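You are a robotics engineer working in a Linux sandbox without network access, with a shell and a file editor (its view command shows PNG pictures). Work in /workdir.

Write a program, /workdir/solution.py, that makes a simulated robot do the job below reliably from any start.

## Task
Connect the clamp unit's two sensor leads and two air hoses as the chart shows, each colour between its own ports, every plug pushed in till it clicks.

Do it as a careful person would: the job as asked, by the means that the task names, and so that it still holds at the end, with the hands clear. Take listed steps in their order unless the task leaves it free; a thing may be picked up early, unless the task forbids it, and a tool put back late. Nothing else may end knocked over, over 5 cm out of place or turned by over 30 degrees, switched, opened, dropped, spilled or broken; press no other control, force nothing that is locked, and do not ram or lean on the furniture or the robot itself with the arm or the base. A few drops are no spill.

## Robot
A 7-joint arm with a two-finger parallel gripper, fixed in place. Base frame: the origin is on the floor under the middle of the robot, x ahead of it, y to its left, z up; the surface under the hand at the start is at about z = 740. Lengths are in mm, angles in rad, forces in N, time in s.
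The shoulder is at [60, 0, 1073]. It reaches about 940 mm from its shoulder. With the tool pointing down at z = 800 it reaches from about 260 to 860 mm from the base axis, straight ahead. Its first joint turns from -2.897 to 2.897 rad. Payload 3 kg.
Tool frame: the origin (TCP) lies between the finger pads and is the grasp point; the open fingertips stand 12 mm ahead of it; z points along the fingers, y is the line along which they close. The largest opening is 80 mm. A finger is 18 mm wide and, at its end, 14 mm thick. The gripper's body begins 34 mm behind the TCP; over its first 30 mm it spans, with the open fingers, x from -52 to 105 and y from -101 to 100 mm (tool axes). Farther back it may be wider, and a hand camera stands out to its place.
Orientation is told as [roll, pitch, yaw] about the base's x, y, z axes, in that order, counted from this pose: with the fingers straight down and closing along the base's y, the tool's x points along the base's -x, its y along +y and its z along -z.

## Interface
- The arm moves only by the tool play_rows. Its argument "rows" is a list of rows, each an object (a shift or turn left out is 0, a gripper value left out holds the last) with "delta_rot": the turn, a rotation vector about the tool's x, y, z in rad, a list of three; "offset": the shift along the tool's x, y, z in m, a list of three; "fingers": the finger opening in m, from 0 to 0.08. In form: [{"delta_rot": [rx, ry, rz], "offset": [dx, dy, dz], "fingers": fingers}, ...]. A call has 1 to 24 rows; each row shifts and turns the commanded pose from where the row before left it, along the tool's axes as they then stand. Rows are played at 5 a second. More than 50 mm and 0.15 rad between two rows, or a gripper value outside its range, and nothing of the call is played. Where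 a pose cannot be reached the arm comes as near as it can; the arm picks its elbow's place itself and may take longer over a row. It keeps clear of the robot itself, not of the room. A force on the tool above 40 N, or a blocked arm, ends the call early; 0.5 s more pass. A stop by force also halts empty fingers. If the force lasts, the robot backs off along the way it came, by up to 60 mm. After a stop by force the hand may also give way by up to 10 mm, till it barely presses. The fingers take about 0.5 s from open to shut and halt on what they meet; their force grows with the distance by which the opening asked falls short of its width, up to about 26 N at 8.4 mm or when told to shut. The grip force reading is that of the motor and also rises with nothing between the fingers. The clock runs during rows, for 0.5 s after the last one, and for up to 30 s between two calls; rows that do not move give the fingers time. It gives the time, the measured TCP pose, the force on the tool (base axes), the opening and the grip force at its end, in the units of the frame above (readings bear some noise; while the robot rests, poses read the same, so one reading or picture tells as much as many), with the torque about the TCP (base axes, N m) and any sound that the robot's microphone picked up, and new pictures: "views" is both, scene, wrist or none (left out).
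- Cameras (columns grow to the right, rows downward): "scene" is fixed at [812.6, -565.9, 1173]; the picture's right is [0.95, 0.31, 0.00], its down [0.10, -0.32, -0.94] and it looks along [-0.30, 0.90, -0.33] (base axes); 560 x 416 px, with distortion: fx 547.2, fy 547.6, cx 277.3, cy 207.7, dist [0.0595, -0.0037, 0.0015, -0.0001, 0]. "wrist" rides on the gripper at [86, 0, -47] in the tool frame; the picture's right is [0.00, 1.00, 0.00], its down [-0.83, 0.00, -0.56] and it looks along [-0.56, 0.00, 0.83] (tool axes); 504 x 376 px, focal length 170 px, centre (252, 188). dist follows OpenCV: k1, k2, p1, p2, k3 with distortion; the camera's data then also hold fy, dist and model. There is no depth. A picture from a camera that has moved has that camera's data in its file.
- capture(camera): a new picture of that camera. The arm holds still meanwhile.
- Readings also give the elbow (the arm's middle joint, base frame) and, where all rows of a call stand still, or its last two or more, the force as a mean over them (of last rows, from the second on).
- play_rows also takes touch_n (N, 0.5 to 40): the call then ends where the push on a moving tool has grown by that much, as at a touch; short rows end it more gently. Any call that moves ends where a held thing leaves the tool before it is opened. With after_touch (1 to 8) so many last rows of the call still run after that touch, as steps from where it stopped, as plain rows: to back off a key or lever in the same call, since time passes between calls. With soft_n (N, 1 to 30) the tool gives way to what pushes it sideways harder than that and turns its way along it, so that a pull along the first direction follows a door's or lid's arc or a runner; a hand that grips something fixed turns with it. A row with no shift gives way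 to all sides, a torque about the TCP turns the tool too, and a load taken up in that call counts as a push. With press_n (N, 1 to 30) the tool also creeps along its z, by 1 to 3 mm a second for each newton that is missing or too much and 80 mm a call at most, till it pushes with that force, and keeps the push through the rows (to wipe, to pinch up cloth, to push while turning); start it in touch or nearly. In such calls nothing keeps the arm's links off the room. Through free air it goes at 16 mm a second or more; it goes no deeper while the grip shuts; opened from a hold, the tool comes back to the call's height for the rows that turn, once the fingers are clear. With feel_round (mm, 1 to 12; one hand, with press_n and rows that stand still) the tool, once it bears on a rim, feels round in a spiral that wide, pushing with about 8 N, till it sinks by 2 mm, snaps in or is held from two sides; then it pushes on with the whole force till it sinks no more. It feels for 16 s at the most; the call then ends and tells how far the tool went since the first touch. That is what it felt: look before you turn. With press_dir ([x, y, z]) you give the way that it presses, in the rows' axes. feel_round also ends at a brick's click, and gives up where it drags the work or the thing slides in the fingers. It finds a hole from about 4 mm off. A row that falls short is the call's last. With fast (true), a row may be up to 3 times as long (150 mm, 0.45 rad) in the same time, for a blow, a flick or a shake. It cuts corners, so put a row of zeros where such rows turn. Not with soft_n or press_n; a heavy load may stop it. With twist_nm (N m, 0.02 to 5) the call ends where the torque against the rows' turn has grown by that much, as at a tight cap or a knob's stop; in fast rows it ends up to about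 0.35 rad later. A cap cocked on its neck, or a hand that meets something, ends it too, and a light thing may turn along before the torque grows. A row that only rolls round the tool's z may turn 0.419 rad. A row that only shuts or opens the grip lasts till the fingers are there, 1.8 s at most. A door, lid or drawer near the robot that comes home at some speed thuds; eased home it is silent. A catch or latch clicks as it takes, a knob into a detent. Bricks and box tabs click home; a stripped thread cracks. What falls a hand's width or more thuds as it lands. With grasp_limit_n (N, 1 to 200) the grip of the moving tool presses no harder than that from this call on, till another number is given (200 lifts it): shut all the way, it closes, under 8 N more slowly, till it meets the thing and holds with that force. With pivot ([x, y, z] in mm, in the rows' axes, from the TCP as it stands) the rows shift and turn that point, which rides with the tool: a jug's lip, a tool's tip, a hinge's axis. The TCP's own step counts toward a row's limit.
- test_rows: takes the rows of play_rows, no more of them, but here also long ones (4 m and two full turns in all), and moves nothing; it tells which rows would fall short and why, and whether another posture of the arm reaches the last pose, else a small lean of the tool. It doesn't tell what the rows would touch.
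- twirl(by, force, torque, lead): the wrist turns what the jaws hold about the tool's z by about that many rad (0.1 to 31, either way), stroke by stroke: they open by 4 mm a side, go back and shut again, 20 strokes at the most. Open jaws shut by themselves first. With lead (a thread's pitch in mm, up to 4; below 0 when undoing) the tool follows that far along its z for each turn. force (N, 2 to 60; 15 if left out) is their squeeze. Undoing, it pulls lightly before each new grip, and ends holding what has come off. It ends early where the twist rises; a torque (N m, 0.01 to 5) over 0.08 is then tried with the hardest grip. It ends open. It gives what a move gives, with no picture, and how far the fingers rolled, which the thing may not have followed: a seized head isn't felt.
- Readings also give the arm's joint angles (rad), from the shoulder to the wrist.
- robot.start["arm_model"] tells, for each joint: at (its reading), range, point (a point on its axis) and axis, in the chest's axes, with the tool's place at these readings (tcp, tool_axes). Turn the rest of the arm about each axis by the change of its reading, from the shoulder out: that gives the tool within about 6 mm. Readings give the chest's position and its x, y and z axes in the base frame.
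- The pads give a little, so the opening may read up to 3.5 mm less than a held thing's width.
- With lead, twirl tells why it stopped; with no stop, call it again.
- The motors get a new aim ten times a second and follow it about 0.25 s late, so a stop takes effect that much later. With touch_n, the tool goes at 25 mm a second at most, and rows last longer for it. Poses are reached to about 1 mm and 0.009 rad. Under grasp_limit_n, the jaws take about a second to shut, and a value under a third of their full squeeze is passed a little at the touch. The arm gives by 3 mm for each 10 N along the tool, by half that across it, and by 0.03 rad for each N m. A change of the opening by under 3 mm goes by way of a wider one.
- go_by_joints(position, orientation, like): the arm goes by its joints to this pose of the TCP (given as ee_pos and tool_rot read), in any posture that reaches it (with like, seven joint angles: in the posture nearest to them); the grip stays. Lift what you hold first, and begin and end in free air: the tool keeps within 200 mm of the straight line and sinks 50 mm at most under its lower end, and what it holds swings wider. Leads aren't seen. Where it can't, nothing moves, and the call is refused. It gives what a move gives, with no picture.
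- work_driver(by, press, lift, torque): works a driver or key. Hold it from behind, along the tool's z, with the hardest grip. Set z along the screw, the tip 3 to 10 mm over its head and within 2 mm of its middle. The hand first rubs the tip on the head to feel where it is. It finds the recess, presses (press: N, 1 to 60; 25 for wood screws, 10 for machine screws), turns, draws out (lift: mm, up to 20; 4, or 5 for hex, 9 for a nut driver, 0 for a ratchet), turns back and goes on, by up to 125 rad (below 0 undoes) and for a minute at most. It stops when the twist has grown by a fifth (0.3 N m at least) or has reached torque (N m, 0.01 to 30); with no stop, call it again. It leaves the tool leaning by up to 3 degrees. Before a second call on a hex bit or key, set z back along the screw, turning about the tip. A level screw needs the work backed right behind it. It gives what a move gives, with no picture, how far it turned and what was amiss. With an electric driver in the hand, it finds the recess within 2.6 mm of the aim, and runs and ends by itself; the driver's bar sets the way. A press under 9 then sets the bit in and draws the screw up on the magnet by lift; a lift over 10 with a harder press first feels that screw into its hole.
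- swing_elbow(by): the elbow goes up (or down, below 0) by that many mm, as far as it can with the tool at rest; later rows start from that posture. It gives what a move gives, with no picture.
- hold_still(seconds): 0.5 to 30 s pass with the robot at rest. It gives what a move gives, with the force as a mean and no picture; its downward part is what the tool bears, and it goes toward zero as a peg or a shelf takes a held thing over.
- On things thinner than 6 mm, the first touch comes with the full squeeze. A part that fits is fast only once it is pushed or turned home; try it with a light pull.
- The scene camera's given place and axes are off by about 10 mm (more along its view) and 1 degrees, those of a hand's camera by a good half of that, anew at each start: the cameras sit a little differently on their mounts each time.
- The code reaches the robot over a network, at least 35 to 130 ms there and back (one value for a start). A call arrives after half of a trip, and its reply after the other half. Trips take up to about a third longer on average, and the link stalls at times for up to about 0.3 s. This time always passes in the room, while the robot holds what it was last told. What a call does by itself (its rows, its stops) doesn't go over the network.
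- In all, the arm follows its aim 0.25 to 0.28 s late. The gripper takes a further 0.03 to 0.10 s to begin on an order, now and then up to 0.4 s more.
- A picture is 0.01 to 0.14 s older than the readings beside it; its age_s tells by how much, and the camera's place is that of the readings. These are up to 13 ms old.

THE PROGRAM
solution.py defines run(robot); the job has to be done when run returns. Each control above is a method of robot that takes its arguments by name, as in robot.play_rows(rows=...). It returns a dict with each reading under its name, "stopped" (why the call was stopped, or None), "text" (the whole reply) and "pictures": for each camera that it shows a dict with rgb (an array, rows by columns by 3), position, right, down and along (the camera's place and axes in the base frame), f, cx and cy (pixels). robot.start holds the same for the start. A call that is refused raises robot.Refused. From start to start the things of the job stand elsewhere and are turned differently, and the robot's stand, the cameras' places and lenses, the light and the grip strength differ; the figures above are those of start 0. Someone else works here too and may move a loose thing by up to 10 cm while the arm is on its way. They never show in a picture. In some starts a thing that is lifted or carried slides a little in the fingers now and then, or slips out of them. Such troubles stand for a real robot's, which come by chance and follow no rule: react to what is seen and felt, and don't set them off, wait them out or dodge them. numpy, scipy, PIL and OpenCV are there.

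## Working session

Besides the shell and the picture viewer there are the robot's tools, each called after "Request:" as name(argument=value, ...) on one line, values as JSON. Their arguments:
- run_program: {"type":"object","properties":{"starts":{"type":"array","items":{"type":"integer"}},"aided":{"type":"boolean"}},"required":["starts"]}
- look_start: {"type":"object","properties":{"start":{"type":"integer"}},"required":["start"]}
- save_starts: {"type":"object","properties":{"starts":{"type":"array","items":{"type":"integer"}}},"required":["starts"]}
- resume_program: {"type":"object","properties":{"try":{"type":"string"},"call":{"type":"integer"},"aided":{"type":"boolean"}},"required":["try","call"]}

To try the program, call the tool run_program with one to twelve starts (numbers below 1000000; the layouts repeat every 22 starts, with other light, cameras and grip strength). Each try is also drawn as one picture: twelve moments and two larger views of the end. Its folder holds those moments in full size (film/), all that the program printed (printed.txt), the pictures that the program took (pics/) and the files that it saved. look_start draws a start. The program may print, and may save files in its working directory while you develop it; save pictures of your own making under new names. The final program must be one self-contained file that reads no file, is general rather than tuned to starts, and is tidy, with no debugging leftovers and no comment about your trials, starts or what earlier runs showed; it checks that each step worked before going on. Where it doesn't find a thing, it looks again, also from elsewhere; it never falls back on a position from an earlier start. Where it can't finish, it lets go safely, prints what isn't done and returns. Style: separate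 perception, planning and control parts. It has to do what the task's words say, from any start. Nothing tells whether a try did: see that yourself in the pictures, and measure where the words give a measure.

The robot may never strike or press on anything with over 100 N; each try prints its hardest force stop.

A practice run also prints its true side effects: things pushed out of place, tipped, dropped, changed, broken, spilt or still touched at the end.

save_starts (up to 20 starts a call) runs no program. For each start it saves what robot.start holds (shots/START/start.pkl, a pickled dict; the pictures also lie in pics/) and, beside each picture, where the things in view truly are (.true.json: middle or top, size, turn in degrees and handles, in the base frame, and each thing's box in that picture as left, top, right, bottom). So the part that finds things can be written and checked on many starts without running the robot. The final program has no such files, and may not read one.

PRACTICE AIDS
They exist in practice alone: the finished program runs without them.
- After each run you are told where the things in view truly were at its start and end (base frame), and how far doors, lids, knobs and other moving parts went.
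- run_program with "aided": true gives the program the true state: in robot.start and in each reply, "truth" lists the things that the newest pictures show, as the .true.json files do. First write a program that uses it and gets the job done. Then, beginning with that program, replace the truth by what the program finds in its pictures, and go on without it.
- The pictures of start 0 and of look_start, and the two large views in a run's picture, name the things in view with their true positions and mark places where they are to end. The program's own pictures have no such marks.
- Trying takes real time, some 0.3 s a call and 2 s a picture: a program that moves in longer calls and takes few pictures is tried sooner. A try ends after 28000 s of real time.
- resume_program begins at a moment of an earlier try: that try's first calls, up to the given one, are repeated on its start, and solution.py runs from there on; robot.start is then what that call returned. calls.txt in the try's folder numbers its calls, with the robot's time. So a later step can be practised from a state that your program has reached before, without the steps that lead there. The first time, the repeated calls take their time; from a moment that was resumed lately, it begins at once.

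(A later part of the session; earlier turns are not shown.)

```bash
cd /workdir; cat src/40_chart.py src/50_leads.py
```

```text
# ------------------------------------------------------------------------- the wiring chart

def on_board(points):
    """From (across, up the board) to the chart's axes."""
    across, up = np.moveaxis(np.asarray(points, float), -1, 0)
    return np.stack([across, up * np.sin(CHART_LEAN), up * np.cos(CHART_LEAN)], -1)


CHART_PAINT = tuple(on_board(lattice(across, up)) for across, up in (
    ((-172, -156, -140, -124), (199, 212, 226)),
    ((-103, -77, -48, -19, 8), (173, 187, 226)),
    ((24, 51, 78), (173, 187, 226)),
    ((-183, -148, -113, 16, 87, 135), (178, 200, 220))))
CHART_DOTS = {name: 0.955 * x - 165.0 for name, x in PORTS.items()}
CHART_LINES = np.arange(146.0, 162.0, 3.0)      # under the drawn blocks, where the lines run


def colour_maps(rgb, white):
    """For each lead's colour, how strongly each pixel has it; 1 is as at a plug's outline."""
    hue, saturation, value = cv2.split(cv2.cvtColor((rgb / white).astype(np.float32), cv2.COLOR_RGB2HSV))
    saturation = saturation * ramp(value, 0.08, 0.22)
    return {colour: (ramp(np.abs((hue - own + 180) % 360 - 180), 30, 18) * saturation / edge).astype(np.float32)
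            for colour, (own, edge) in LEAD_COLOURS.items()}


def find_chart(views, unit):
    """The chart's pose, sought behind the unit, and how well it fits."""
    bench = unit.origin[2] - PORT_HEIGHT
    painted = [(view, paint_maps(view)) for view in views]
    around = np.r_[unit.to_world([UNIT_MIDDLE, 170, 0])[:2], facing(unit)]
    score, place = best_place(painted, CHART_PAINT, bench, around,
                              [(260, 10, 0.6, 0.075), (14, 2, 0.08, 0.02), (3, 1, 0.02, 0.005)])
    return score, standing([place[0], place[1], bench], place[2])


def read_chart(view, chart):
    """Each colour's two ports, by the lines under the drawn ports; None if they make no sense."""
    paper = view.sample(view.rgb, chart.to_world(on_board(lattice(np.arange(-190, 190, 4), CHART_LINES)))[None])
    maps = colour_maps(view.rgb, np.maximum(np.percentile(paper[0], 70, axis=0), 1.0))
    wiring = {colour: [] for colour in LEAD_COLOURS}
    for name, dot in CHART_DOTS.items():
        strip = on_board(lattice(CHART_LINES, dot + np.arange(-8.0, 9.0))[:, ::-1])
        strip = chart.to_world(strip).reshape(len(CHART_LINES), -1, 3)
        shares = {colour: np.median(view.sample(image, strip).max(1)) for colour, image in maps.items()}
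        colour = max(shares, key=shares.get)
        if shares[colour] > 0.7:
            wiring[colour].append(name)
    if all(len(ports) == 2 and is_air_port(ports[0]) == is_air_port(ports[1]) for ports in wiring.values()):
        return wiring
    return None


# ------------------------------------------------------------------------- leads and plugs

def prism(start, end, section, end_section=None):
    end_section = section if end_section is None else end_section
    return np.r_[np.c_[np.full(len(section), start), section], np.c_[np.full(len(end_section), end), end_section]]


CIRCLE = np.array([[np.cos(a), np.sin(a)] for a in np.linspace(0, 2 * np.pi, 10, endpoint=False)])
SLEEVE = prism(SLEEVE_END, NUT_START, PLUG_SECTION)
NUT = prism(NUT_START, NUT_FRONT, PLUG_SECTION)
BOOT = prism(BOOT_END, SLEEVE_END, 3.0 * CIRCLE, 4.2 * CIRCLE)
TAIL = prism(BOOT_END - 14, BOOT_END, CABLE_RADIUS * CIRCLE)
WHOLE_PLUG = np.r_[SLEEVE, NUT, BOOT]


def depth_inside(view, corners, pixels):
    """How many pixels inside the outline of a convex body each pixel lies."""
    flat = view.project(corners)
    hull = flat[cv2.convexHull(flat.astype(np.float32), returnPoints=False)[:, 0]]
    sides = np.roll(hull, -1, 0) - hull
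    inward = sides[:, ::-1] * [-1, 1] / np.maximum(np.linalg.norm(sides, axis=1, keepdims=True), 1e-9)
    return (pixels @ inward.T - (inward * hull).sum(1)).min(1)


def coloured_share(view, plug, pixels):
    """How much of each pixel a plug at this pose would fill with its colour."""
    def cover(part):
        return ramp(depth_inside(view, plug.to_world(part), pixels), -0.9, 0.9)

    share = np.maximum(np.maximum(cover(SLEEVE), cover(BOOT)), cover(TAIL))
    if plug.to_local(view.camera.origin)[0] > NUT_START:
        share = share * (1 - cover(NUT))
    return share


def pixels_around(view, corners, margin):
    """The pixels within so many mm of a convex body's outline."""
    margin = 1 + margin * view.focal[0] / max(view.camera.to_local(corners.mean(0))[2], 20.0)
    flat = view.project(corners)
    size = np.array(view.rgb.shape[1::-1])
    low, high = np.clip([flat.min(0) - margin, flat.max(0) + margin + 1], 0, size).astype(int)
    pixels = lattice(np.arange(low[0], high[0]), np.arange(low[1], high[1]))
    return pixels[depth_inside(view, corners, pixels) > -margin]


def values_at(image, pixels):
    return image[pixels[:, 1].astype(int), pixels[:, 0].astype(int)]


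def overlap(seen, model):
    return float(np.minimum(seen, model).sum() / max(np.maximum(seen, model).sum(), 1.0))


def solve(misfits, start):
    """The least cost of the misfits near a start, and the numbers, of the order of 1, that give it."""
    def shifted(x):
        return misfits(start + x)

    def slopes(x):
        here = shifted(x)
        return np.stack([(shifted(x + 0.01 * step) - here) / 0.01 for step in np.eye(len(x))], axis=1)

    fit = least_squares(shifted, np.zeros(len(start)), slopes, loss="soft_l1", max_nfev=25, ftol=1e-4)
    return fit.cost, start + fit.x


def fit_outline(view, pixels, seen, guess):
    """Shifts and turns a lying plug so that its outline fits the seen colour; also gives the overlap."""
    def pose(x):
        return guess.nudged([5 * x[0], 5 * x[1], 0, 0, 0, 0.4 * x[2]])

    def misfits(x):
        return np.r_[2 * (coloured_share(view, pose(x), pixels) - seen), x]

    plug = pose(solve(misfits, np.zeros(3))[1])
    return plug, overlap(seen, coloured_share(view, plug, pixels))


@dataclass
class Lead:
    """A lead as it lies: its loose plugs, the cable behind each, and points all over its cable."""
    plugs: list
    cables: list
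    covered: int                        # how much of it lies under other leads
    points: np.ndarray
    distance: float                     # of its farthest plug from the camera

    @property
    def merit(self):
        """How well the lead was seen."""
        traced = sum(min(len(cable), 30) for cable in self.cables)
        return 1000 * len(self.plugs) + 3 * traced - self.distance + 0.1 * len(self.points)


def thinned(points, spacing):
    return points[np.unique(np.round(points[:, :2] / spacing), axis=0, return_index=True)[1]]


def merged(sightings):
    """One lead from several sightings: the plugs of the best, and the cable of all."""
    points = thinned(np.concatenate([lead.points for lead in sightings]), 2.5)
    return replace(max(sightings, key=lambda lead: lead.merit), points=points)


class BenchSight:
    """What a view of the hand's camera shows of the leads that lie on the bench."""

    def __init__(self, view, unit, obstacles):
        self.view, self.unit = view, unit
        self.bench = unit.origin[2] - PORT_HEIGHT
        self.obstacles = obstacles
        self.hand = [Solid.box(view.tool, *box) for box in hand_boxes(view.opening)[:5]]
        height, width = view.rgb.shape[:2]
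        probes = lattice(np.arange(4, width, 8), np.arange(4, height, 8))
        front = self.open_bench(probes) & (np.abs(unit.to_local(self.on_bench(probes))[:, 1] + 90) < 120)
        white = np.median(values_at(view.rgb, probes[front] if front.sum() > 30 else probes), axis=0)
        self.strength = colour_maps(view.rgb, np.maximum(white, 1.0))
        self.maps, self.faint_maps = {}, {}
        for colour, image in self.strength.items():
            rows, columns = np.nonzero(image > 0.25)
            masked = np.zeros_like(image)
            masked[rows, columns] = image[rows, columns] * self.open_bench(np.c_[columns, rows])
            self.maps[colour], self.faint_maps[colour] = ramp(masked, 0.5, 1.5), ramp(masked, 0.25, 1.25)

    def on_bench(self, pixels, height=0.0):
        return self.view.on_plane(pixels, UP * (self.bench + height))

    def open_bench(self, pixels):
        """Which pixels show the bench round the unit, with nothing in the way."""
        rays = self.view.rays(pixels)
        x, y, _ = self.unit.to_local(self.on_bench(pixels)).T
        clear = (rays[:, 2] < -0.1) & (np.abs(x - UNIT_MIDDLE) < 750) & (y > -480) & (y < 230)
        for solid in self.obstacles + self.hand:
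            clear &= ~solid.blocks(self.view.camera.origin, rays, 1.5)
        return clear

    def patch(self, colour, corners, margin):
        pixels = pixels_around(self.view, corners, margin)
        pixels = pixels[self.open_bench(pixels)]
        return self.view, pixels, values_at(self.maps[colour], pixels)

    def share(self, colour, points):
        shares = self.view.sample(self.faint_maps[colour], np.reshape(points, (1, -1, 3)))
        return shares.reshape(np.shape(points)[:-1])

    def plugs(self, colour):
        """The loose plugs of a colour, the surest first."""
        solid = cv2.resize(self.maps[colour], None, fx=2, fy=2) > 0.5
        radius = cv2.distanceTransform(solid.astype(np.uint8), cv2.DIST_L2, 5) / 2
        rows, columns = np.nonzero((radius > 1.4) & (radius >= cv2.dilate(radius, np.ones((5, 5)))))
        seeds = self.on_bench(np.c_[columns, rows] / 2 - 0.25, PLUG_RADIUS)
        sizes = radius[rows, columns] * self.view.camera.to_local(seeds)[:, 2] / self.view.focal[0]
        tried, found = [], []
        for i in np.argsort(-sizes):
            if sizes[i] < 4.3 or len(tried) >= 8:
                break
            if all(np.linalg.norm(seeds[i] - other) > 13 for other in tried):
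                tried.append(seeds[i])
                quality, plug = self.plug_at(colour, seeds[i])
                if quality > 0.52:
                    found.append((quality, plug))
        plugs = []
        for _, plug in sorted(found, key=lambda item: -item[0]):
            if all(np.linalg.norm(plug.origin - other.origin) > 13 for other in plugs):
                plugs.append(plug)
        return plugs[:2]

    def plug_at(self, colour, seed):
        """How well the best plug with its sleeve at the seed and a cable behind it fits, and that plug."""
        view, pixels, seen = self.patch(colour, seed + 26 * np.c_[CIRCLE, np.zeros(len(CIRCLE))], 2)
        if len(pixels) < 30:
            return 0.0, None
        middle = (SLEEVE_END + NUT_START) / 2
        guesses = [lying(seed - middle * heading(yaw), yaw) for yaw in np.linspace(0, 2 * np.pi, 24, endpoint=False)]
        guesses.sort(key=lambda guess: -overlap(seen, coloured_share(view, guess, pixels)))
        distinct = []
        for guess in guesses:
            if all(guess.axes[:, 0] @ other.axes[:, 0] < 0.6 for other in distinct):
                distinct.append(guess)
        best = (0.0, None)
        for guess in distinct[:3]:
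            patch = self.patch(colour, guess.to_world(np.r_[WHOLE_PLUG, TAIL * [0.8, 1, 1]]), 4)
            if len(patch[1]) > 20:
                plug, quality = fit_outline(*patch, guess)
                quality += 0.02 * (len(self.cable(colour, plug, 40)[0]) - 8)
                if quality > best[0]:
                    best = (quality, plug)
        return best

    def cable(self, colour, plug, length=CABLE_LENGTH):
        """Follows a cable from its plug down to the bench: points 5 mm apart, and how many others cover."""
        step, turns = 5.0, np.linspace(-0.5, 0.5, 15)
        sag = max(0.6, (plug.origin[2] - self.bench - CABLE_RADIUS) * step / SAG_LENGTH)
        point = plug.to_world([BOOT_END, 0, 0])
        yaw = yaw_of(-plug.axes[:, 0])
        points, covered, lost = [], 0, 0
        while len(points) * step < length and lost < 5:
            point[2] = max(self.bench + CABLE_RADIUS, plug.origin[2] - sag * len(points))
            bends = yaw + turns[:, None] * [1.0, 1.4, 1.7]
            arcs = point + step * np.cumsum(np.stack([np.cos(bends), np.sin(bends), 0 * bends], -1), axis=1)
            best = np.argmax(self.share(colour, arcs) @ [0.45, 0.35, 0.2] - 0.25 * np.abs(turns))
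            offsets = np.arange(-3.0, 3.1, 0.5)
            across = arcs[best, 0] + offsets[:, None] * heading(bends[best, 0] + np.pi / 2)
            shares = self.share(colour, across)
            if shares.max() > 0.15:
                ahead, lost = shares @ across / shares.sum(), 0
            else:
                ahead, lost = arcs[best, 0], lost + 1
            mine = self.share(colour, ahead[None])[0]
            covered += any(self.share(other, ahead[None])[0] > max(mine, 0.3) for other in LEAD_COLOURS)
            yaw = yaw_of(ahead - point)
            point = ahead
            points.append(point.copy())
        return np.array(points[:len(points) - lost]).reshape(-1, 3), covered

    def cable_points(self, colour, plugs=(), seats=()):
        """Points of a colour's cable, apart from its loose plugs. It sags from the plugs that are seated."""
        pixels = np.argwhere(self.faint_maps[colour] > 0.4)[:, ::-1].astype(float)
        for plug in plugs:
            pixels = pixels[depth_inside(self.view, plug.to_world(WHOLE_PLUG), pixels) < -2.0]
        heights = np.full(len(pixels), CABLE_RADIUS + 0.5)
        if len(seats) == 2:
            for _ in range(3):
                y = self.unit.to_local(self.on_bench(pixels, heights[:, None]))[:, 1]
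                heights = CABLE_RADIUS + (PORT_HEIGHT - CABLE_RADIUS) * ramp(y, -185, -45)
        elif seats:
            leg = np.r_[[seats[0].to_world([BOOT_END, 0, 0])], self.cable(colour, seats[0], SAG_LENGTH)[0]]
            gaps = np.linalg.norm(pixels[:, None] - self.view.project(leg), axis=2)
            heights = np.where(gaps.min(1) < 6, leg[gaps.argmin(1), 2] - self.bench, heights)
        return thinned(self.not_behind_unit(self.on_bench(pixels, heights[:, None])), 2.5)

    def not_behind_unit(self, points):
        """The points that can't be the unit's own feeds."""
        x, y, _ = self.unit.to_local(points).T
        return points[(y < 0) | (np.abs(x - UNIT_MIDDLE) > 200)]

    def leads(self, seated):
        """What lies of each lead, given the poses of its plugs that are in ports."""
        leads = {}
        for colour, seats in seated.items():
            plugs = self.plugs(colour)[:2 - len(seats)] if len(seats) < 2 else []
            traces = [self.cable(colour, plug, CABLE_LENGTH - SAG_LENGTH * len(seats)) for plug in plugs]
            distance = max([np.linalg.norm(plug.origin - self.view.camera.origin) for plug in plugs], default=0)
            leads[colour] = Lead(plugs, [cable for cable, _ in traces], sum(covered for _, covered in traces),
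                                 self.cable_points(colour, plugs, seats), distance)
        return leads

    def cable_under(self, colour, tool):
        """The tool's pose, shifted and turned so that the cable under it runs between its fingers."""
        points = self.cable_points(colour)
        along, across, _ = at_height(tool_pose(tool.origin, tool_yaw(tool)), self.bench).to_local(points).T
        lines = lattice(np.arange(-12, 12.1, 0.5), np.arange(-0.8, 0.81, 0.04))
        near = np.abs(along) < 14
        gaps = np.abs(across[near] - lines[:, :1] - along[near] * np.tan(lines[:, 1:])) * np.cos(lines[:, 1:])
        votes = ramp(gaps, 4.5, 0.0).sum(1)
        offset, slant = lines[np.argmax(votes - 0.1 * np.abs(lines[:, 0]))]
        if votes.max() < 7:
            return None
        return tool_pose(tool.origin + offset * tool.axes[:, 1], tool_yaw(tool) - slant, tool_pitch(tool))

    def seat_fit(self, colour, seat):
        """How far out of its port the plug of a colour shows, and the overlap there."""
        pixels = pixels_around(self.view, seat.to_world(WHOLE_PLUG), 2)
        seen = ramp(values_at(self.strength[colour], pixels), 0.5, 1.5)
        fits = [(overlap(seen, coloured_share(self.view, seat.nudged([-out, 0, 0, 0, 0, 0]), pixels)), out)
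                for out in np.arange(-3, 14, 0.5)]
        return max(fits)[::-1]


def cable_in_space(sights, colour):
    """Points of a cable at their true heights: those at which at least three views show it."""
    heights, found = np.arange(CABLE_RADIUS, 130, 1.5), [np.zeros((0, 3))]
    maps = [cv2.GaussianBlur(ramp(sight.strength[colour], 0.25, 1.25), (0, 0), 0.8) for sight in sights]
    for sight in sights:
        pixels = np.argwhere(sight.faint_maps[colour] > 0.6)[:20000, ::-1]
        if len(pixels) and len(sights) > 2:
            points = np.stack([sight.on_bench(pixels, height) for height in heights], axis=1)
            shares = np.sort([other.view.sample(image, points) for other, image in zip(sights, maps)], axis=0)
            rows, best = np.arange(len(pixels)), np.argmax(shares.sum(0) - 0.003 * heights, axis=1)
            found.append(sight.not_behind_unit(points[rows, best][shares[-3, rows, best] > 0.45]))
    return thinned(np.concatenate(found), 2.5)


# The faces of a held plug that the hand's camera sees, from far to near: nut, sleeve, bevel, end, boot.
PLUG_FACES = ([prism(start, end, PLUG_SECTION[k:k + 2])
               for start, end in ((NUT_START - 0.8, NUT_FRONT - 0.7), (SLEEVE_END + 1, NUT_START - 0.8))
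               for k in range(3)]
              + [prism(SLEEVE_END + 1, SLEEVE_END + 1, PLUG_SECTION),
                 prism(SLEEVE_END, SLEEVE_END, PLUG_SECTION * 6 / 7), BOOT])


def fit_shading(view, guess, tips):
    """Moves a plug so that each of its faces, and each sector round it, is evenly shaded.

    The fit starts from each of the given tips in turn.
    """
    def pose(x):
        return guess.nudged([3 * x[0], 0.5 * x[1], 2 * x[2], 0, 0.15 * x[3], 0])

    def misfits(x):
        layers, plug = sectors, pose(x)
        for face in PLUG_FACES:
            cover = ramp(depth_inside(view, plug.to_world(face), pixels), -1, 1)[:, None]
            layers = np.c_[layers * (1 - cover), cover]
        layers = np.c_[layers, layers[:, -6:-3] * down[:, None] / 15]     # the fingers shade the sleeve
        shades = np.linalg.solve(layers.T @ layers + 0.01 * np.eye(layers.shape[1]), layers.T @ seen)
        return np.r_[8 * (layers @ shades - seen).ravel(), x]

    pixels = pixels_around(view, guess.to_world(np.r_[SLEEVE, NUT]), 1.5)
    pixels = pixels[depth_inside(view, guess.to_world(TAIL * [1, 1.6, 1.6]), pixels) < 0]
    seen = values_at(view.rgb, pixels)
    seen = seen / max(np.percentile(seen.max(1), 80), 1.0)
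    across, down = (pixels - view.project(guess.to_world([-5, 0, 0]))).T
    sectors = np.eye(10)[np.round(np.arctan2(across, down) * 10 / (2 * np.pi)).astype(int) % 10]
    fits = [solve(misfits, np.array([0, 0, 0, tip / 0.15])) for tip in tips]
    return pose(min(fits, key=lambda fit: fit[0])[1])


def held_plug(sight, colour, guess):
    """The pose of the plug between the fingers, which may have slid or tipped, and the overlap."""
    def overlap_round(plug, margin):
        pixels = pixels_around(sight.view, plug.to_world(WHOLE_PLUG), margin)
        seen = ramp(values_at(sight.strength[colour], pixels), 0.5, 1.5)
        return lambda pose: overlap(seen, coloured_share(sight.view, pose, pixels))

    match = overlap_round(guess, 8)
    slides = lattice(np.arange(-9, 13, 1.5), [0], (-6, -3, 0, 3), [0], np.linspace(-0.42, 0.42, 5), [0])
    merits = [match(guess.nudged(slide)) for slide in slides] - np.abs(slides) @ [0.002, 0, 0.006, 0, 0.05, 0]
    plug = guess.nudged(slides[np.argmax(merits)])
    for tips in ((-0.14, 0, 0.14), (0,)):
        plug = fit_shading(sight.view, plug, tips)
    return plug, overlap_round(plug, 1)(plug)
```

```bash
cd /workdir; cat src/60_plan.py
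```

```text
# ======================================================================================
# Planning
# ======================================================================================

WRIST_BEHIND, WRIST_ASIDE = 207.0, 88.0     # from the TCP: along the tool, and towards the shoulder
WRIST_REACH, NEAREST = 703.0, 300.0         # from the shoulder; the TCP from the shoulder's axis
WRIST_MIDDLE, WRIST_RANGE = 0.785, 2.7      # of the tool's yaw less its bearing from the shoulder
PITCHES = (0.0, -0.12, -0.24)               # the tool leans back to reach farther
SKEWS = (0.0, 0.2, 0.38, 0.55)              # between the fingers and a cable that they pinch
OPENING = 24.0                              # of the fingers, to go round a plug or a cable
GRIP_BEHIND = 4.0                           # the TCP behind a held plug's middle
HOVER = 30.0                                # over a grip, for a close look
DRAG_LIFT = 17.0                            # of the fingers while they draw a cable
HOIST, HOIST_REACH = 435.0, 690.0           # over the bench, where a lead hangs free; the reach up there
HANG_BEHIND = 40.0                          # a hanging lead behind the TCP
FRONT_LIMIT = -215.0                        # before the ports: cables are not drawn nearer to the bench's edge
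MARGIN = 6.0                                # between the hand and the equipment
DEAR = 200.0                                # the cost of a step that is not likely to work


def box_points(low, high, step):
    """Points on a box's faces."""
    points = lattice(*[np.linspace(a, b, int(np.ceil((b - a) / step)) + 1) for a, b in zip(low, high)])
    return points[(np.isclose(points, low) | np.isclose(points, high)).any(1)]


HAND_POINTS = np.concatenate([box_points(low, high, 12.0 if high[2] > -60 else 30.0)
                              for low, high in hand_boxes(OPENING)])
PLUG_POINTS = box_points((BOOT_END, -7, -7), (NUT_FRONT + 13, 7, 7), 7.0)


def wrist_turn(tool):
    """How far the wrist's last joint is from the middle of its range."""
    return wrap(tool_yaw(tool) - yaw_of(tool.origin - SHOULDER) - WRIST_MIDDLE)


def reachable(tool, spare=0.0):
    along = tool.axes[:, 2]
    wrist = tool.origin - WRIST_BEHIND * along - SHOULDER
    aside = wrist - (wrist @ along) * along
    wrist = wrist - WRIST_ASIDE * aside / np.linalg.norm(aside)
    return (np.linalg.norm(wrist) < WRIST_REACH - spare and abs(wrist_turn(tool)) < WRIST_RANGE
            and np.linalg.norm((tool.origin - SHOULDER)[:2]) > NEAREST)


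def glide(start, goal, step=25.0):
    """Poses on the straight way to the goal, turning the way round that the wrist allows."""
    shift, tip = goal.origin - start.origin, tool_pitch(goal) - tool_pitch(start)
    turn = (wrist_turn(goal) - wrist_turn(start)
            + wrap(yaw_of(goal.origin - SHOULDER) - yaw_of(start.origin - SHOULDER)))
    count = int(np.ceil(max(np.linalg.norm(shift) / step, np.hypot(turn, tip) / 0.13, 1)))
    return [tool_pose(start.origin + share * shift, tool_yaw(start) + share * turn, tool_pitch(start) + share * tip)
            for share in np.arange(1, count) / count] + [goal]


def arch(start, goal, rise):
    """Poses that lift a pinched cable and take it to over the goal, so much higher midway."""
    poses = [start] + glide(start, goal, 15)
    lifts = DRAG_LIFT + rise * np.sqrt(np.abs(np.sin(np.linspace(0, np.pi, len(poses)))))
    return [pose.moved(UP * lift) for pose, lift in zip(poses, lifts)]


@dataclass
class Site:
    """The equipment on the bench, the wiring that is asked for, and the colour in each port so far."""
    unit: Pose
    chart: Pose
    wiring: dict
    connected: dict = field(default_factory=dict)

    @property
    def bench(self):
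        return self.unit.origin[2] - PORT_HEIGHT

    def free_ports(self, colour):
        return [port for port in self.wiring[colour] if port not in self.connected]

    def seats(self, colour):
        """The poses of a lead's plugs that are in their ports."""
        return [self.seated(port) for port in self.wiring[colour] if port in self.connected]

    def anchors(self, colour):
        return [seat.origin for seat in self.seats(colour)]

    def before(self, place, yaw=0.0, pitch=0.0, roll=0.0):
        return tool_pose(self.unit.to_world(place), facing(self.unit) + yaw, pitch, roll)

    def over_bench(self, place, yaw, pitch, gap):
        """The tool's pose with the fingers' lowest corner so far over the bench."""
        return at_height(tool_pose(place, yaw, pitch),
                         self.bench + gap + FINGERTIP * np.cos(pitch) + 9 * abs(np.sin(pitch)))

    def seated(self, port, out=0.0):
        """The pose of a plug in a port, or so far out of it."""
        return lying(self.unit.to_world([PORTS[port], -NUT_FRONT - out, 0]), facing(self.unit))

    def solids(self):
        plugs = [Solid.box(self.seated(port), (BOOT_END - 8, -7, -7), (NUT_FRONT, 7, 7)) for port in self.connected]
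        return unit_solids(self.unit) + [chart_solid(self.chart)] + plugs

    def clearance(self, tools, held=None):
        """The least distance of the hand, and of a plug in it, from the equipment."""
        points = HAND_POINTS if held is None else np.r_[HAND_POINTS, held.to_world(PLUG_POINTS)]
        points = np.concatenate([tool.to_world(points) for tool in tools])
        return min(solid.distance(points).min() for solid in self.solids())

    def route(self, start, goal, height, held=None):
        """A clear way that rises to at least this height, crosses the bench and ends over the goal."""
        depths = [self.unit.to_local(tool.origin)[1] for tool in (start, goal)]
        for rise in (0, 25, 60, 120):
            first, last = (at_height(tool, max(height + rise, tool.origin[2])) for tool in (start, goal))
            needed = min(MARGIN, self.clearance([first, last], held)) - 0.5
            for lane in (-50, -90, -130):
                corners = [tool.moved(self.unit.axes[:, 1] * min(lane - depth, 0))
                           for tool, depth in zip((first, last), depths)]
                way = glide(first, corners[0]) + glide(*corners) + glide(corners[1], last)
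                if needed > 0 and self.clearance(way, held) >= needed:
                    return [first] + way
        raise Trouble("there is no clear way for the hand")

    def towing_route(self, start, last, held):
        """A way for a plug that tows its lead: wide round the unit's corner, to leave the lead in the open."""
        first = at_height(start, last.origin[2])
        aside = (start.origin - last.origin) @ self.unit.axes[:, 0]
        wide = last.moved(self.unit.axes @ [0.15 * aside, -100 * ramp(abs(aside), 80, 250), 0])
        plate = unit_solids(self.unit)[0]
        for back in np.arange(0, 240, 30):
            corner = first.moved(-back * self.unit.axes[:, 1])
            gaps = plate.distance(np.linspace(*(at_height(tool, self.bench + 5).origin for tool in (corner, wide))))
            way = glide(first, corner) + glide(corner, wide) + glide(wide, last)
            if gaps.min() > 30 and reachable(corner) and reachable(wide) and self.clearance(way, held) > MARGIN:
                return [first] + way
        return self.route(start, last, last.origin[2], held)

    def hoisting_route(self, start, goal, hoist, held):
        """A way that lifts a lead till it hangs free of the others, and lays it out towards the goal."""
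        inward, outward = self.unit.axes[:, 1], (hoist.middle - SHOULDER) * [1, 1, 0]
        middle = SHOULDER + outward * min(1.0, HOIST_REACH / np.linalg.norm(outward))
        top = at_height(tool_pose(middle, tool_yaw(start)), self.bench + HOIST)
        over = at_height(tool_pose(hoist.landing + HANG_BEHIND * inward, tool_yaw(goal)), self.bench + HOIST)
        corner = top.moved(inward * min((over.origin - top.origin) @ inward, 0))
        for rise in (50, 150, 280):
            stops = [start, start.moved(UP * rise), at_height(top, self.bench + 300), top, corner, over, goal]
            way = [pose for pair in zip(stops, stops[1:]) for pose in glide(*pair)]
            if self.clearance(way, held) > min(MARGIN, self.clearance([start, goal], held)) - 0.5:
                return way
        raise Trouble("there is no clear way to lift the lead")

    def lookout_over(self, place, height=105.0):
        """A pose from which the hand's camera sees a place from near by; None if there is none."""
        x, y, _ = self.unit.to_local(place)
        poses = (self.before((x, y - back, height)) for back in np.arange(45, 300, 20))
        return next((pose for pose in poses if reachable(pose) and self.clearance([pose]) > 15), None)


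@dataclass
class Hoist:
    """Lift a lead over its middle till it hangs free, and set its lower plug down on the landing."""
    middle: np.ndarray
    landing: np.ndarray


@dataclass
class Grasp:
    """Take a plug and put it into a port."""
    colour: str
    plug: Pose
    port: str
    tool: Pose
    cost: float
    hoist: Hoist = None


@dataclass
class Drag:
    """Pinch a cable and draw it, so that its plug comes to where it can be taken."""
    colour: str
    tool: Pose
    goal: Pose
    cost: float
    rise: float = 0.0


@dataclass
class Clutter:
    """Points of what lies on the bench."""
    cables: np.ndarray
    plugs: np.ndarray

    @classmethod
    def of(cls, leads, other_than=None, apart_from=None):
        """Of the leads other than that of one colour, apart from one plug."""
        leads = [lead for colour, lead in leads.items() if colour != other_than]
        plugs = [plug.to_world(PLUG_POINTS) for lead in leads for plug in lead.plugs if plug is not apart_from]
        none = [np.zeros((0, 3))]
        return cls(np.concatenate(none + [lead.points for lead in leads]), np.concatenate(none + plugs))


def count_under(tool, points, lowest=-18.0):
    """How many points lie under or between the open fingers, no lower than this from the TCP."""
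    local = tool_pose(tool.origin, tool_yaw(tool)).to_local(points)
    return int(((np.abs(local[:, :2]) < (11, OPENING / 2 + 16)).all(1) & (-local[:, 2] > lowest)).sum())


def gaps_to(points, line):
    """Each point's distance on the bench from the nearest of the line's points."""
    return np.linalg.norm(points[:, None, :2] - line[:, :2], axis=2).min(1, initial=np.inf)


def lengths_along(points, start):
    """How far each of a cable's points is from a start, along the cable."""
    points = np.r_[[start], points]
    gaps = np.linalg.norm(points[:, None] - points, axis=2)
    bridges = minimum_spanning_tree(gaps).toarray() > 0
    return dijkstra(gaps * ((gaps < 12) | bridges), directed=False, indices=0)[1:]


def tries_near(tried, place):
    return int((gaps_to(np.reshape(tried, (-1, 3)), place[None]) < 20).sum())


def best_grip(site, plug, clutter, spare=0.0):
    """The cost and the tool's pose of the best grip on a plug; no pose if there is none.

    The fingers stay above cables that lie under them.
    """
    options = []
    for turn, pitch in lattice((0.0, 0.15, -0.15, 0.3, -0.3), PITCHES):
        pose = (plug.to_world([-GRIP_BEHIND, 0, 0]), yaw_of(plug.axes[:, 0]) + turn, pitch)
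        cables, plugs = (count_under(tool_pose(*pose), points) for points in (clutter.cables, clutter.plugs))
        hooked = count_under(tool_pose(*pose), clutter.cables, lowest=12)
        cost = 45 * abs(turn) + 60 * abs(pitch) + np.sqrt([cables, plugs, hooked]) @ [5, 50, 20]
        options.append((cost, site.over_bench(*pose, 4.8 if cables > 2 else 2.0 + 4 * pitch)))
    for cost, tool in sorted(options, key=lambda option: option[0]):
        if reachable(tool, spare) and site.clearance([tool]) > MARGIN + spare - 1:
            return cost, tool
    return np.inf, None


def best_pinch(site, leads, colour, cable, indices, tried):
    """The cost, the tool's pose and the index of the best pinch on a stretch of cable, or None."""
    own, foreign, plugs = leads[colour].points, Clutter.of(leads, colour).cables, Clutter.of(leads).plugs
    options = []
    for i in indices[indices < len(cable) - 3]:
        yaw = yaw_of(cable[i - 2] - cable[i + 2])
        bend = abs(wrap(yaw_of(cable[i - 3] - cable[i]) - yaw_of(cable[i] - cable[i + 3])))
        beside = own[gaps_to(own, cable[max(i - 6, 0):i + 7]) > 6]
        gap = max(cable[i, 2] - site.bench - 10, 0.8)
        cost = 0.6 * i + 10 * bend + 45 * tries_near(tried, cable[i])
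        for turn in SKEWS + tuple(-np.array(SKEWS[1:])) + (np.pi,):
            level = tool_pose(cable[i], yaw + turn)
            counts = [count_under(level, points) for points in (beside, foreign, plugs)]
            hooked = count_under(level, np.r_[beside, foreign], lowest=16)      # would rest on the pads
            price = cost + np.sqrt(counts) @ [15, 35, 50] + 60 * np.sqrt(hooked) + 25 * min(abs(turn), 0.55)
            options += [(price + 60 * abs(pitch), site.over_bench(cable[i], yaw + turn, pitch, gap), i)
                        for pitch in PITCHES]
    options.sort(key=lambda option: option[0])
    return next((option for option in options
                 if reachable(option[1], 2) and site.clearance([option[1]]) > MARGIN + 3), None)


def is_raised(site, pinch):
    """Whether a pinch is meant for a cable that does not lie on the bench."""
    return pinch.origin[2] > site.bench + FINGERTIP + 5


def pinches_anywhere(site, leads, colour, tried):
    """The best pinch on each stretch where a lead's cable runs nearly straight and level."""
    points = leads[colour].points
    for point in thinned(points, 12):
        near = points[gaps_to(points, point[None]) < 16]
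        if len(near) >= 9:
            _, spread, axes = np.linalg.svd(near - near.mean(0), full_matrices=False)
            if spread[1] < 0.35 * spread[0] and abs(axes[0, 2]) < 0.6:
                stretch = near.mean(0) + np.outer(np.arange(-15, 16, 5), axes[0])
                yield from filter(None, [best_pinch(site, leads, colour, stretch, np.array([3]), tried)])


def trail(plug, pinch, shift, leash=0.0):
    """A plug's last pose and its track, as the cable that it trails on is drawn along a line."""
    track = [plug.origin[:2]]
    leash = max(leash, np.linalg.norm(pinch[:2] - track[0]))
    for share in np.linspace(0.1, 1, 10):
        hand = (pinch + share * shift)[:2]
        away = track[-1] - hand
        track.append(hand + away * min(1.0, leash / max(np.hypot(*away), 1.0)))
    track = np.c_[track, np.full(len(track), plug.origin[2])]
    moved = np.linalg.norm(track[-1] - track[0]) > 5
    return lying(track[-1], yaw_of(away)) if moved else plug, track


def sweeping(site, others, track):
    """The price of drawing something through other cables; higher where they stand off the bench."""
    heights = others.cables[gaps_to(others.cables, track) < 14, 2] - site.bench
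    return 1.5 * np.sqrt(len(heights)) + 6 * np.sqrt((heights > 15).sum())


def changes_side(site, anchor, before, after):
    """Whether a loose plug passes under its own cable, where that leaves its port, or ends there."""
    before, after = (np.array([before, after]) - anchor) @ site.unit.axes[:, 0]
    return after * np.sign(before) < 30


def drag_options(site, leads, colour, index, port, pinch):
    """The drags from one pinch: a first price, the tool's goal, and what would become of the plug."""
    cost, tool, i = pinch
    lead = leads[colour]
    plug, slack = lead.plugs[index], CABLE_LENGTH - 5.0 * i
    others = Clutter.of(leads, colour)
    for distance, turn in lattice((40, 65, 90, 120, 160, 200, 250, 310), np.linspace(-1.8, 1.8, 13)):
        shift = -distance * heading(facing(site.unit) + turn)
        hand = tool.origin + shift
        drawn, track = trail(plug, tool.origin, shift)
        x, y, _ = site.unit.to_local(drawn.origin)
        if (drawn is plug or y < -160 or site.unit.to_local(hand)[1] < FRONT_LIMIT
                or any(np.linalg.norm(hand - anchor) > slack - 30 for anchor in site.anchors(colour))):
            continue
        mates = [trail(mate, tool.origin, shift, slack - 130)[0] for mate in lead.plugs if mate is not plug]
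        bunching = sum(max(38 - np.linalg.norm(mate.origin - drawn.origin), 0) for mate in mates)
        swept = sweeping(site, others, np.r_[track, np.linspace(tool.origin, hand, 11)])
        askew = abs(wrap(yaw_of(drawn.axes[:, 0]) - facing(site.unit)))
        astray = max((x - UNIT_MIDDLE) * np.sign(UNIT_MIDDLE - PORTS[port]) - 40, 0)
        looped = any(changes_side(site, anchor, plug.origin, drawn.origin) for anchor in site.anchors(colour))
        price = (cost + 0.05 * distance + 0.02 * abs(x - PORTS[port]) + 0.3 * astray + 0.3 * max(y + 60, 0)
                 + 8 * askew + 5 * bunching + swept + 40 * looped)
        swing = wrap(yaw_of(drawn.origin - hand) - yaw_of(plug.origin - tool.origin))
        around = replace(others, plugs=np.concatenate([others.plugs] + [mate.to_world(PLUG_POINTS) for mate in mates]))
        yield price, tool, tool_pose(hand, tool_yaw(tool) + swing, tool_pitch(tool)), drawn, track, around


def plan_drag(site, leads, colour, index, port, tried):
    """The best drag for one plug; None if there is none."""
    pinches = [best_pinch(site, leads, colour, leads[colour].cables[index], np.arange(*stretch), tried)
               for stretch in ((3, 10), (10, 20), (20, 34), (34, 46))]
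    options = [option for pinch in pinches if pinch
               for option in drag_options(site, leads, colour, index, port, pinch)]
    best = None
    for price, tool, goal, drawn, track, around in sorted(options, key=lambda option: option[0]):
        if best is not None and 30 + price > best.cost:
            break
        gaps = np.min([solid.distance(track) for solid in site.solids()], axis=0)
        rubbing = max(min(gaps[0], 12) - gaps.min(), 0)
        if reachable(goal) and rubbing < 20:
            cost = 30 + price + 4 * rubbing + min(best_grip(site, drawn, around, 18)[0], 60)
            if (best is None or cost < best.cost) and site.clearance(glide(tool, goal)) > MARGIN - 2:
                best = Drag(colour, tool, goal, cost)
    return best


def tug_options(site, others, pinch, end, tail):
    """The tugs from one pinch, priced by where they would leave the end that trails so far behind it."""
    cost, tool, _ = pinch
    for distance, turn in lattice((50, 90, 140, 200, 260, 320), np.linspace(0, 2 * np.pi, 28, endpoint=False)):
        hand = tool.origin + distance * heading(turn)
        if not -180 < site.unit.to_local(hand)[1] < -95:
            continue
        drawn, track = trail(lying(end, 0.0), tool.origin, hand - tool.origin, tail)
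        room, moved = gaps_to(track[-1:], others.cables)[0], np.linalg.norm(drawn.origin - end)
        swept = 0 if is_raised(site, tool) else sweeping(site, others, np.linspace(tool.origin, hand, 21))
        price = (cost + 0.3 * tail + 0.05 * distance + swept + 70 * ramp(room, 70, 10)
                 + 0.3 * abs(site.unit.to_local(drawn.origin)[1] + 120) + 80 * ramp(moved, 60, 0))
        swing = wrap(yaw_of(drawn.origin - hand) - yaw_of(end - tool.origin))
        yield price, tool, site.over_bench(hand, tool_yaw(tool) + swing, tool_pitch(tool), 0.8)


def plan_tug(site, leads, colour, tried):
    """A drag that draws any stretch of a lead into the open, for when its plugs can't be got at."""
    lead, others, options = leads[colour], Clutter.of(leads, colour), []
    if len(lead.points) < 20:
        return None
    roots = [seat.to_world([BOOT_END, 0, 0]) for seat in site.seats(colour)]
    lengths = lengths_along(lead.points, (roots or lead.points)[0])
    if not roots:
        lengths = lengths_along(lead.points, lead.points[lengths.argmax()])
    end = lead.points[np.argsort(lengths)[-4]]
    for pinch in pinches_anywhere(site, leads, colour, tried):
        length = lengths[gaps_to(lead.points, pinch[1].origin[None]).argmin()]
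        tail = 0.8 * max(CABLE_LENGTH - length, 0)
        options += [option + (0.85 * length,) for option in tug_options(site, others, pinch, end, tail)]
    for price, tool, goal, leash in sorted(options, key=lambda option: option[0]):
        rise = min(tool.origin[2] - goal.origin[2], 60.0) if is_raised(site, tool) else 0.0
        way = arch(tool, goal, rise) + [goal]
        spans = [[np.linalg.norm(pose.origin - root) for pose in way] for root in roots]
        if (all(max(span) <= max(span[0], leash) for span in spans) and all(map(reachable, way))
                and site.clearance(way) > MARGIN - 2):
            return Drag(colour, tool, goal, DEAR / 2 + price, rise)
    return None


def plan_grasp(site, leads, colour, plug, port, tried):
    """The best grasp of one plug; None if there is none. Failed tries speak against it."""
    cost, tool = best_grip(site, plug, Clutter.of(leads, apart_from=plug), 3)
    return None if tool is None else Grasp(colour, plug, port, tool, cost + 25 * tries_near(tried, plug.origin) ** 2)


def assign_ports(site, plugs, ports):
    """Pairs plugs (by index) with ports so that the lead won't cross itself; the leading plug is first."""
    across = [site.unit.to_local(plug.origin)[0] for plug in plugs]
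    order, ports = np.argsort(across), sorted(ports, key=PORTS.get)
    if plugs and np.mean(across) < np.mean([PORTS[port] for port in ports]):
        order, ports = order[::-1], ports[::-1]
    return list(zip(order, ports))


def low_steps(site, leads, colour, tried):
    """The steps that leave a lead on the bench."""
    steps = []
    for rank, (index, port) in enumerate(assign_ports(site, leads[colour].plugs, site.free_ports(colour))):
        options = [plan_grasp(site, leads, colour, leads[colour].plugs[index], port, tried)]
        if options[0] is None or options[0].cost > 35:
            options.append(plan_drag(site, leads, colour, index, port, tried))
        steps += [replace(step, cost=step.cost + 80 * rank) for step in filter(None, options)]
        if any(step.cost < 80 for step in steps):
            break
    return steps


def open_spots(site, others):
    """Places on the bench before the unit, and what speaks against laying a plug on each."""
    places = lattice(np.arange(-200, 541, 30), (-110, -135, -160), [PLUG_RADIUS - PORT_HEIGHT])
    spots = site.unit.to_world(places)
    grips = [best_grip(site, lying(spot, yaw_of(site.unit.axes[:, 0])), others, 12)[0] for spot in spots]
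    room = gaps_to(spots, np.r_[others.cables, others.plugs])
    return spots, 60 * ramp(room, 70, 10) + np.minimum(grips, 60) + 0.1 * np.abs(places[:, 1] + 130)


def hoist_steps(site, leads, colour, tried):
    """The grasps that lift a lead clear of the others on the way to its first port."""
    lead, others, steps = leads[colour], Clutter.of(leads, colour), []
    spots, prices = open_spots(site, others)
    across = site.unit.to_local(spots)[:, 0]
    for port, other in (site.wiring[colour], site.wiring[colour][::-1]):
        end = site.seated(port, 45).origin
        backwards = (across - PORTS[port]) * (PORTS[other] - PORTS[port]) < 0
        crossed = [(gaps_to(np.r_[others.cables, others.plugs], np.linspace(spot, end, 20)) < 12).sum()
                   for spot in spots]
        spans = gaps_to(spots, end[None])
        costs = prices + 40 * backwards + 0.4 * np.abs(spans - 260) + 200 * ramp(spans, 280, 330) + 5 * np.sqrt(crossed)
        hoist = Hoist(lead.points.mean(0), spots[costs.argmin()])
        grasps = filter(None, [plan_grasp(site, leads, colour, plug, port, tried) for plug in lead.plugs])
        steps += [replace(grasp, cost=30 + 0.5 * costs.min() + grasp.cost, hoist=hoist) for grasp in grasps]
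    return steps


def resting_pose(site, leads, step, tried):
    """Where to lay down a plug that did not go in. A begun lead is drawn straight, to undo loops."""
    if not site.anchors(step.colour):
        return site.over_bench(site.seated(step.port, 100).origin, facing(site.unit), 0, 2)
    anchor, along = site.anchors(step.colour)[0], site.unit.axes[:, 0]
    spots, prices = open_spots(site, Clutter.of(leads, step.colour))
    sides = np.sign((spots - anchor) @ along)
    backwards = sides != np.sign((site.seated(step.port).origin - anchor) @ along)
    failures = (sides[:, None] == np.sign((np.array(tried) - anchor) @ along)).sum(1)
    spot = spots[np.argmin(prices + np.abs(gaps_to(spots, anchor[None]) - 255) + 50 * backwards + 35 * failures)]
    return best_grip(site, lying(spot, yaw_of(spot - anchor)), Clutter.of({}))[1]


def loose_points(site, leads, colour):
    """Points of the other leads that still have a loose end."""
    clutter = Clutter.of({other: lead for other, lead in leads.items() if site.free_ports(other)}, colour)
    return np.r_[clutter.cables, clutter.plugs]


def tangles(site, leads, colour):
    """Whether another loose lead lies across this one, or between it and its ports."""
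    own = Clutter.of({colour: leads[colour]})
    ends = [site.seated(port, 100).origin for port in site.wiring[colour]]
    hull = cv2.convexHull(np.r_[own.cables, own.plugs, ends][:, :2].astype(np.float32))
    return sum(cv2.pointPolygonTest(hull, (x, y), False) > 0 for x, y, _ in loose_points(site, leads, colour)) > 4


def crosses_itself(lead):
    cables = [cable[:, :2] for cable in lead.cables if len(cable) > 2] or [np.zeros((0, 2))]
    points = np.concatenate([cable[1:-1] for cable in cables])
    ways = np.concatenate([cable[2:] - cable[:-2] for cable in cables])
    ways /= np.linalg.norm(ways, axis=1, keepdims=True)
    return ((np.linalg.norm(points[:, None] - points, axis=2) < 4) & (np.abs(ways @ ways.T) < 0.85)).any()


def buries(site, leads, colour):
    """Whether a plug of another lead lies where this one's loop is to be."""
    low, high = sorted(PORTS[port] for port in site.wiring[colour])
    places = site.unit.to_local(Clutter.of(leads, colour).plugs)
    return ((places[:, :2] > (low - 30, -210)) & (places[:, :2] < (high + 30, -10))).all(1).any()


def plan_step(site, leads, colour, tried):
    """The cheapest next step with one lead; None if there is none."""
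    if len(leads[colour].points) == 0:
        return None
    steps = low_steps(site, leads, colour, tried)
    if not site.anchors(colour) and (tangles(site, leads, colour) or crosses_itself(leads[colour])):
        steps = [replace(step, cost=step.cost + 40) for step in steps if isinstance(step, Drag)]
        steps += hoist_steps(site, leads, colour, tried)
    return min(steps, key=lambda step: step.cost, default=None)


def next_colours(site, setbacks):
    """The leads to choose from: those of the first kind that is still loose, unless they keep failing."""
    def urgency(colour):
        return setbacks[colour] // 8, is_air_port(site.wiring[colour][0])

    waiting = [colour for colour in site.wiring if site.free_ports(colour)]
    return [colour for colour in waiting if urgency(colour) == min(map(urgency, waiting))]


def choose_step(site, leads, steps):
    """Of the steps for several leads: one that is begun first, or the one on top, or the nearer one."""
    def cost(step):
        colour = step.colour
        away = abs(site.unit.to_local(step.tool.origin)[0] - UNIT_MIDDLE)
        missing = len(site.free_ports(colour)) - len(leads[colour].plugs)
        begun = bool(site.anchors(colour)) and not tangles(site, leads, colour)
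        return (0.4 * step.cost + 6 * min(leads[colour].covered, 6) + 0.2 * away + 40 * missing
                + 60 * buries(site, leads, colour) - 130 * begun)

    return min(steps, key=cost)
```

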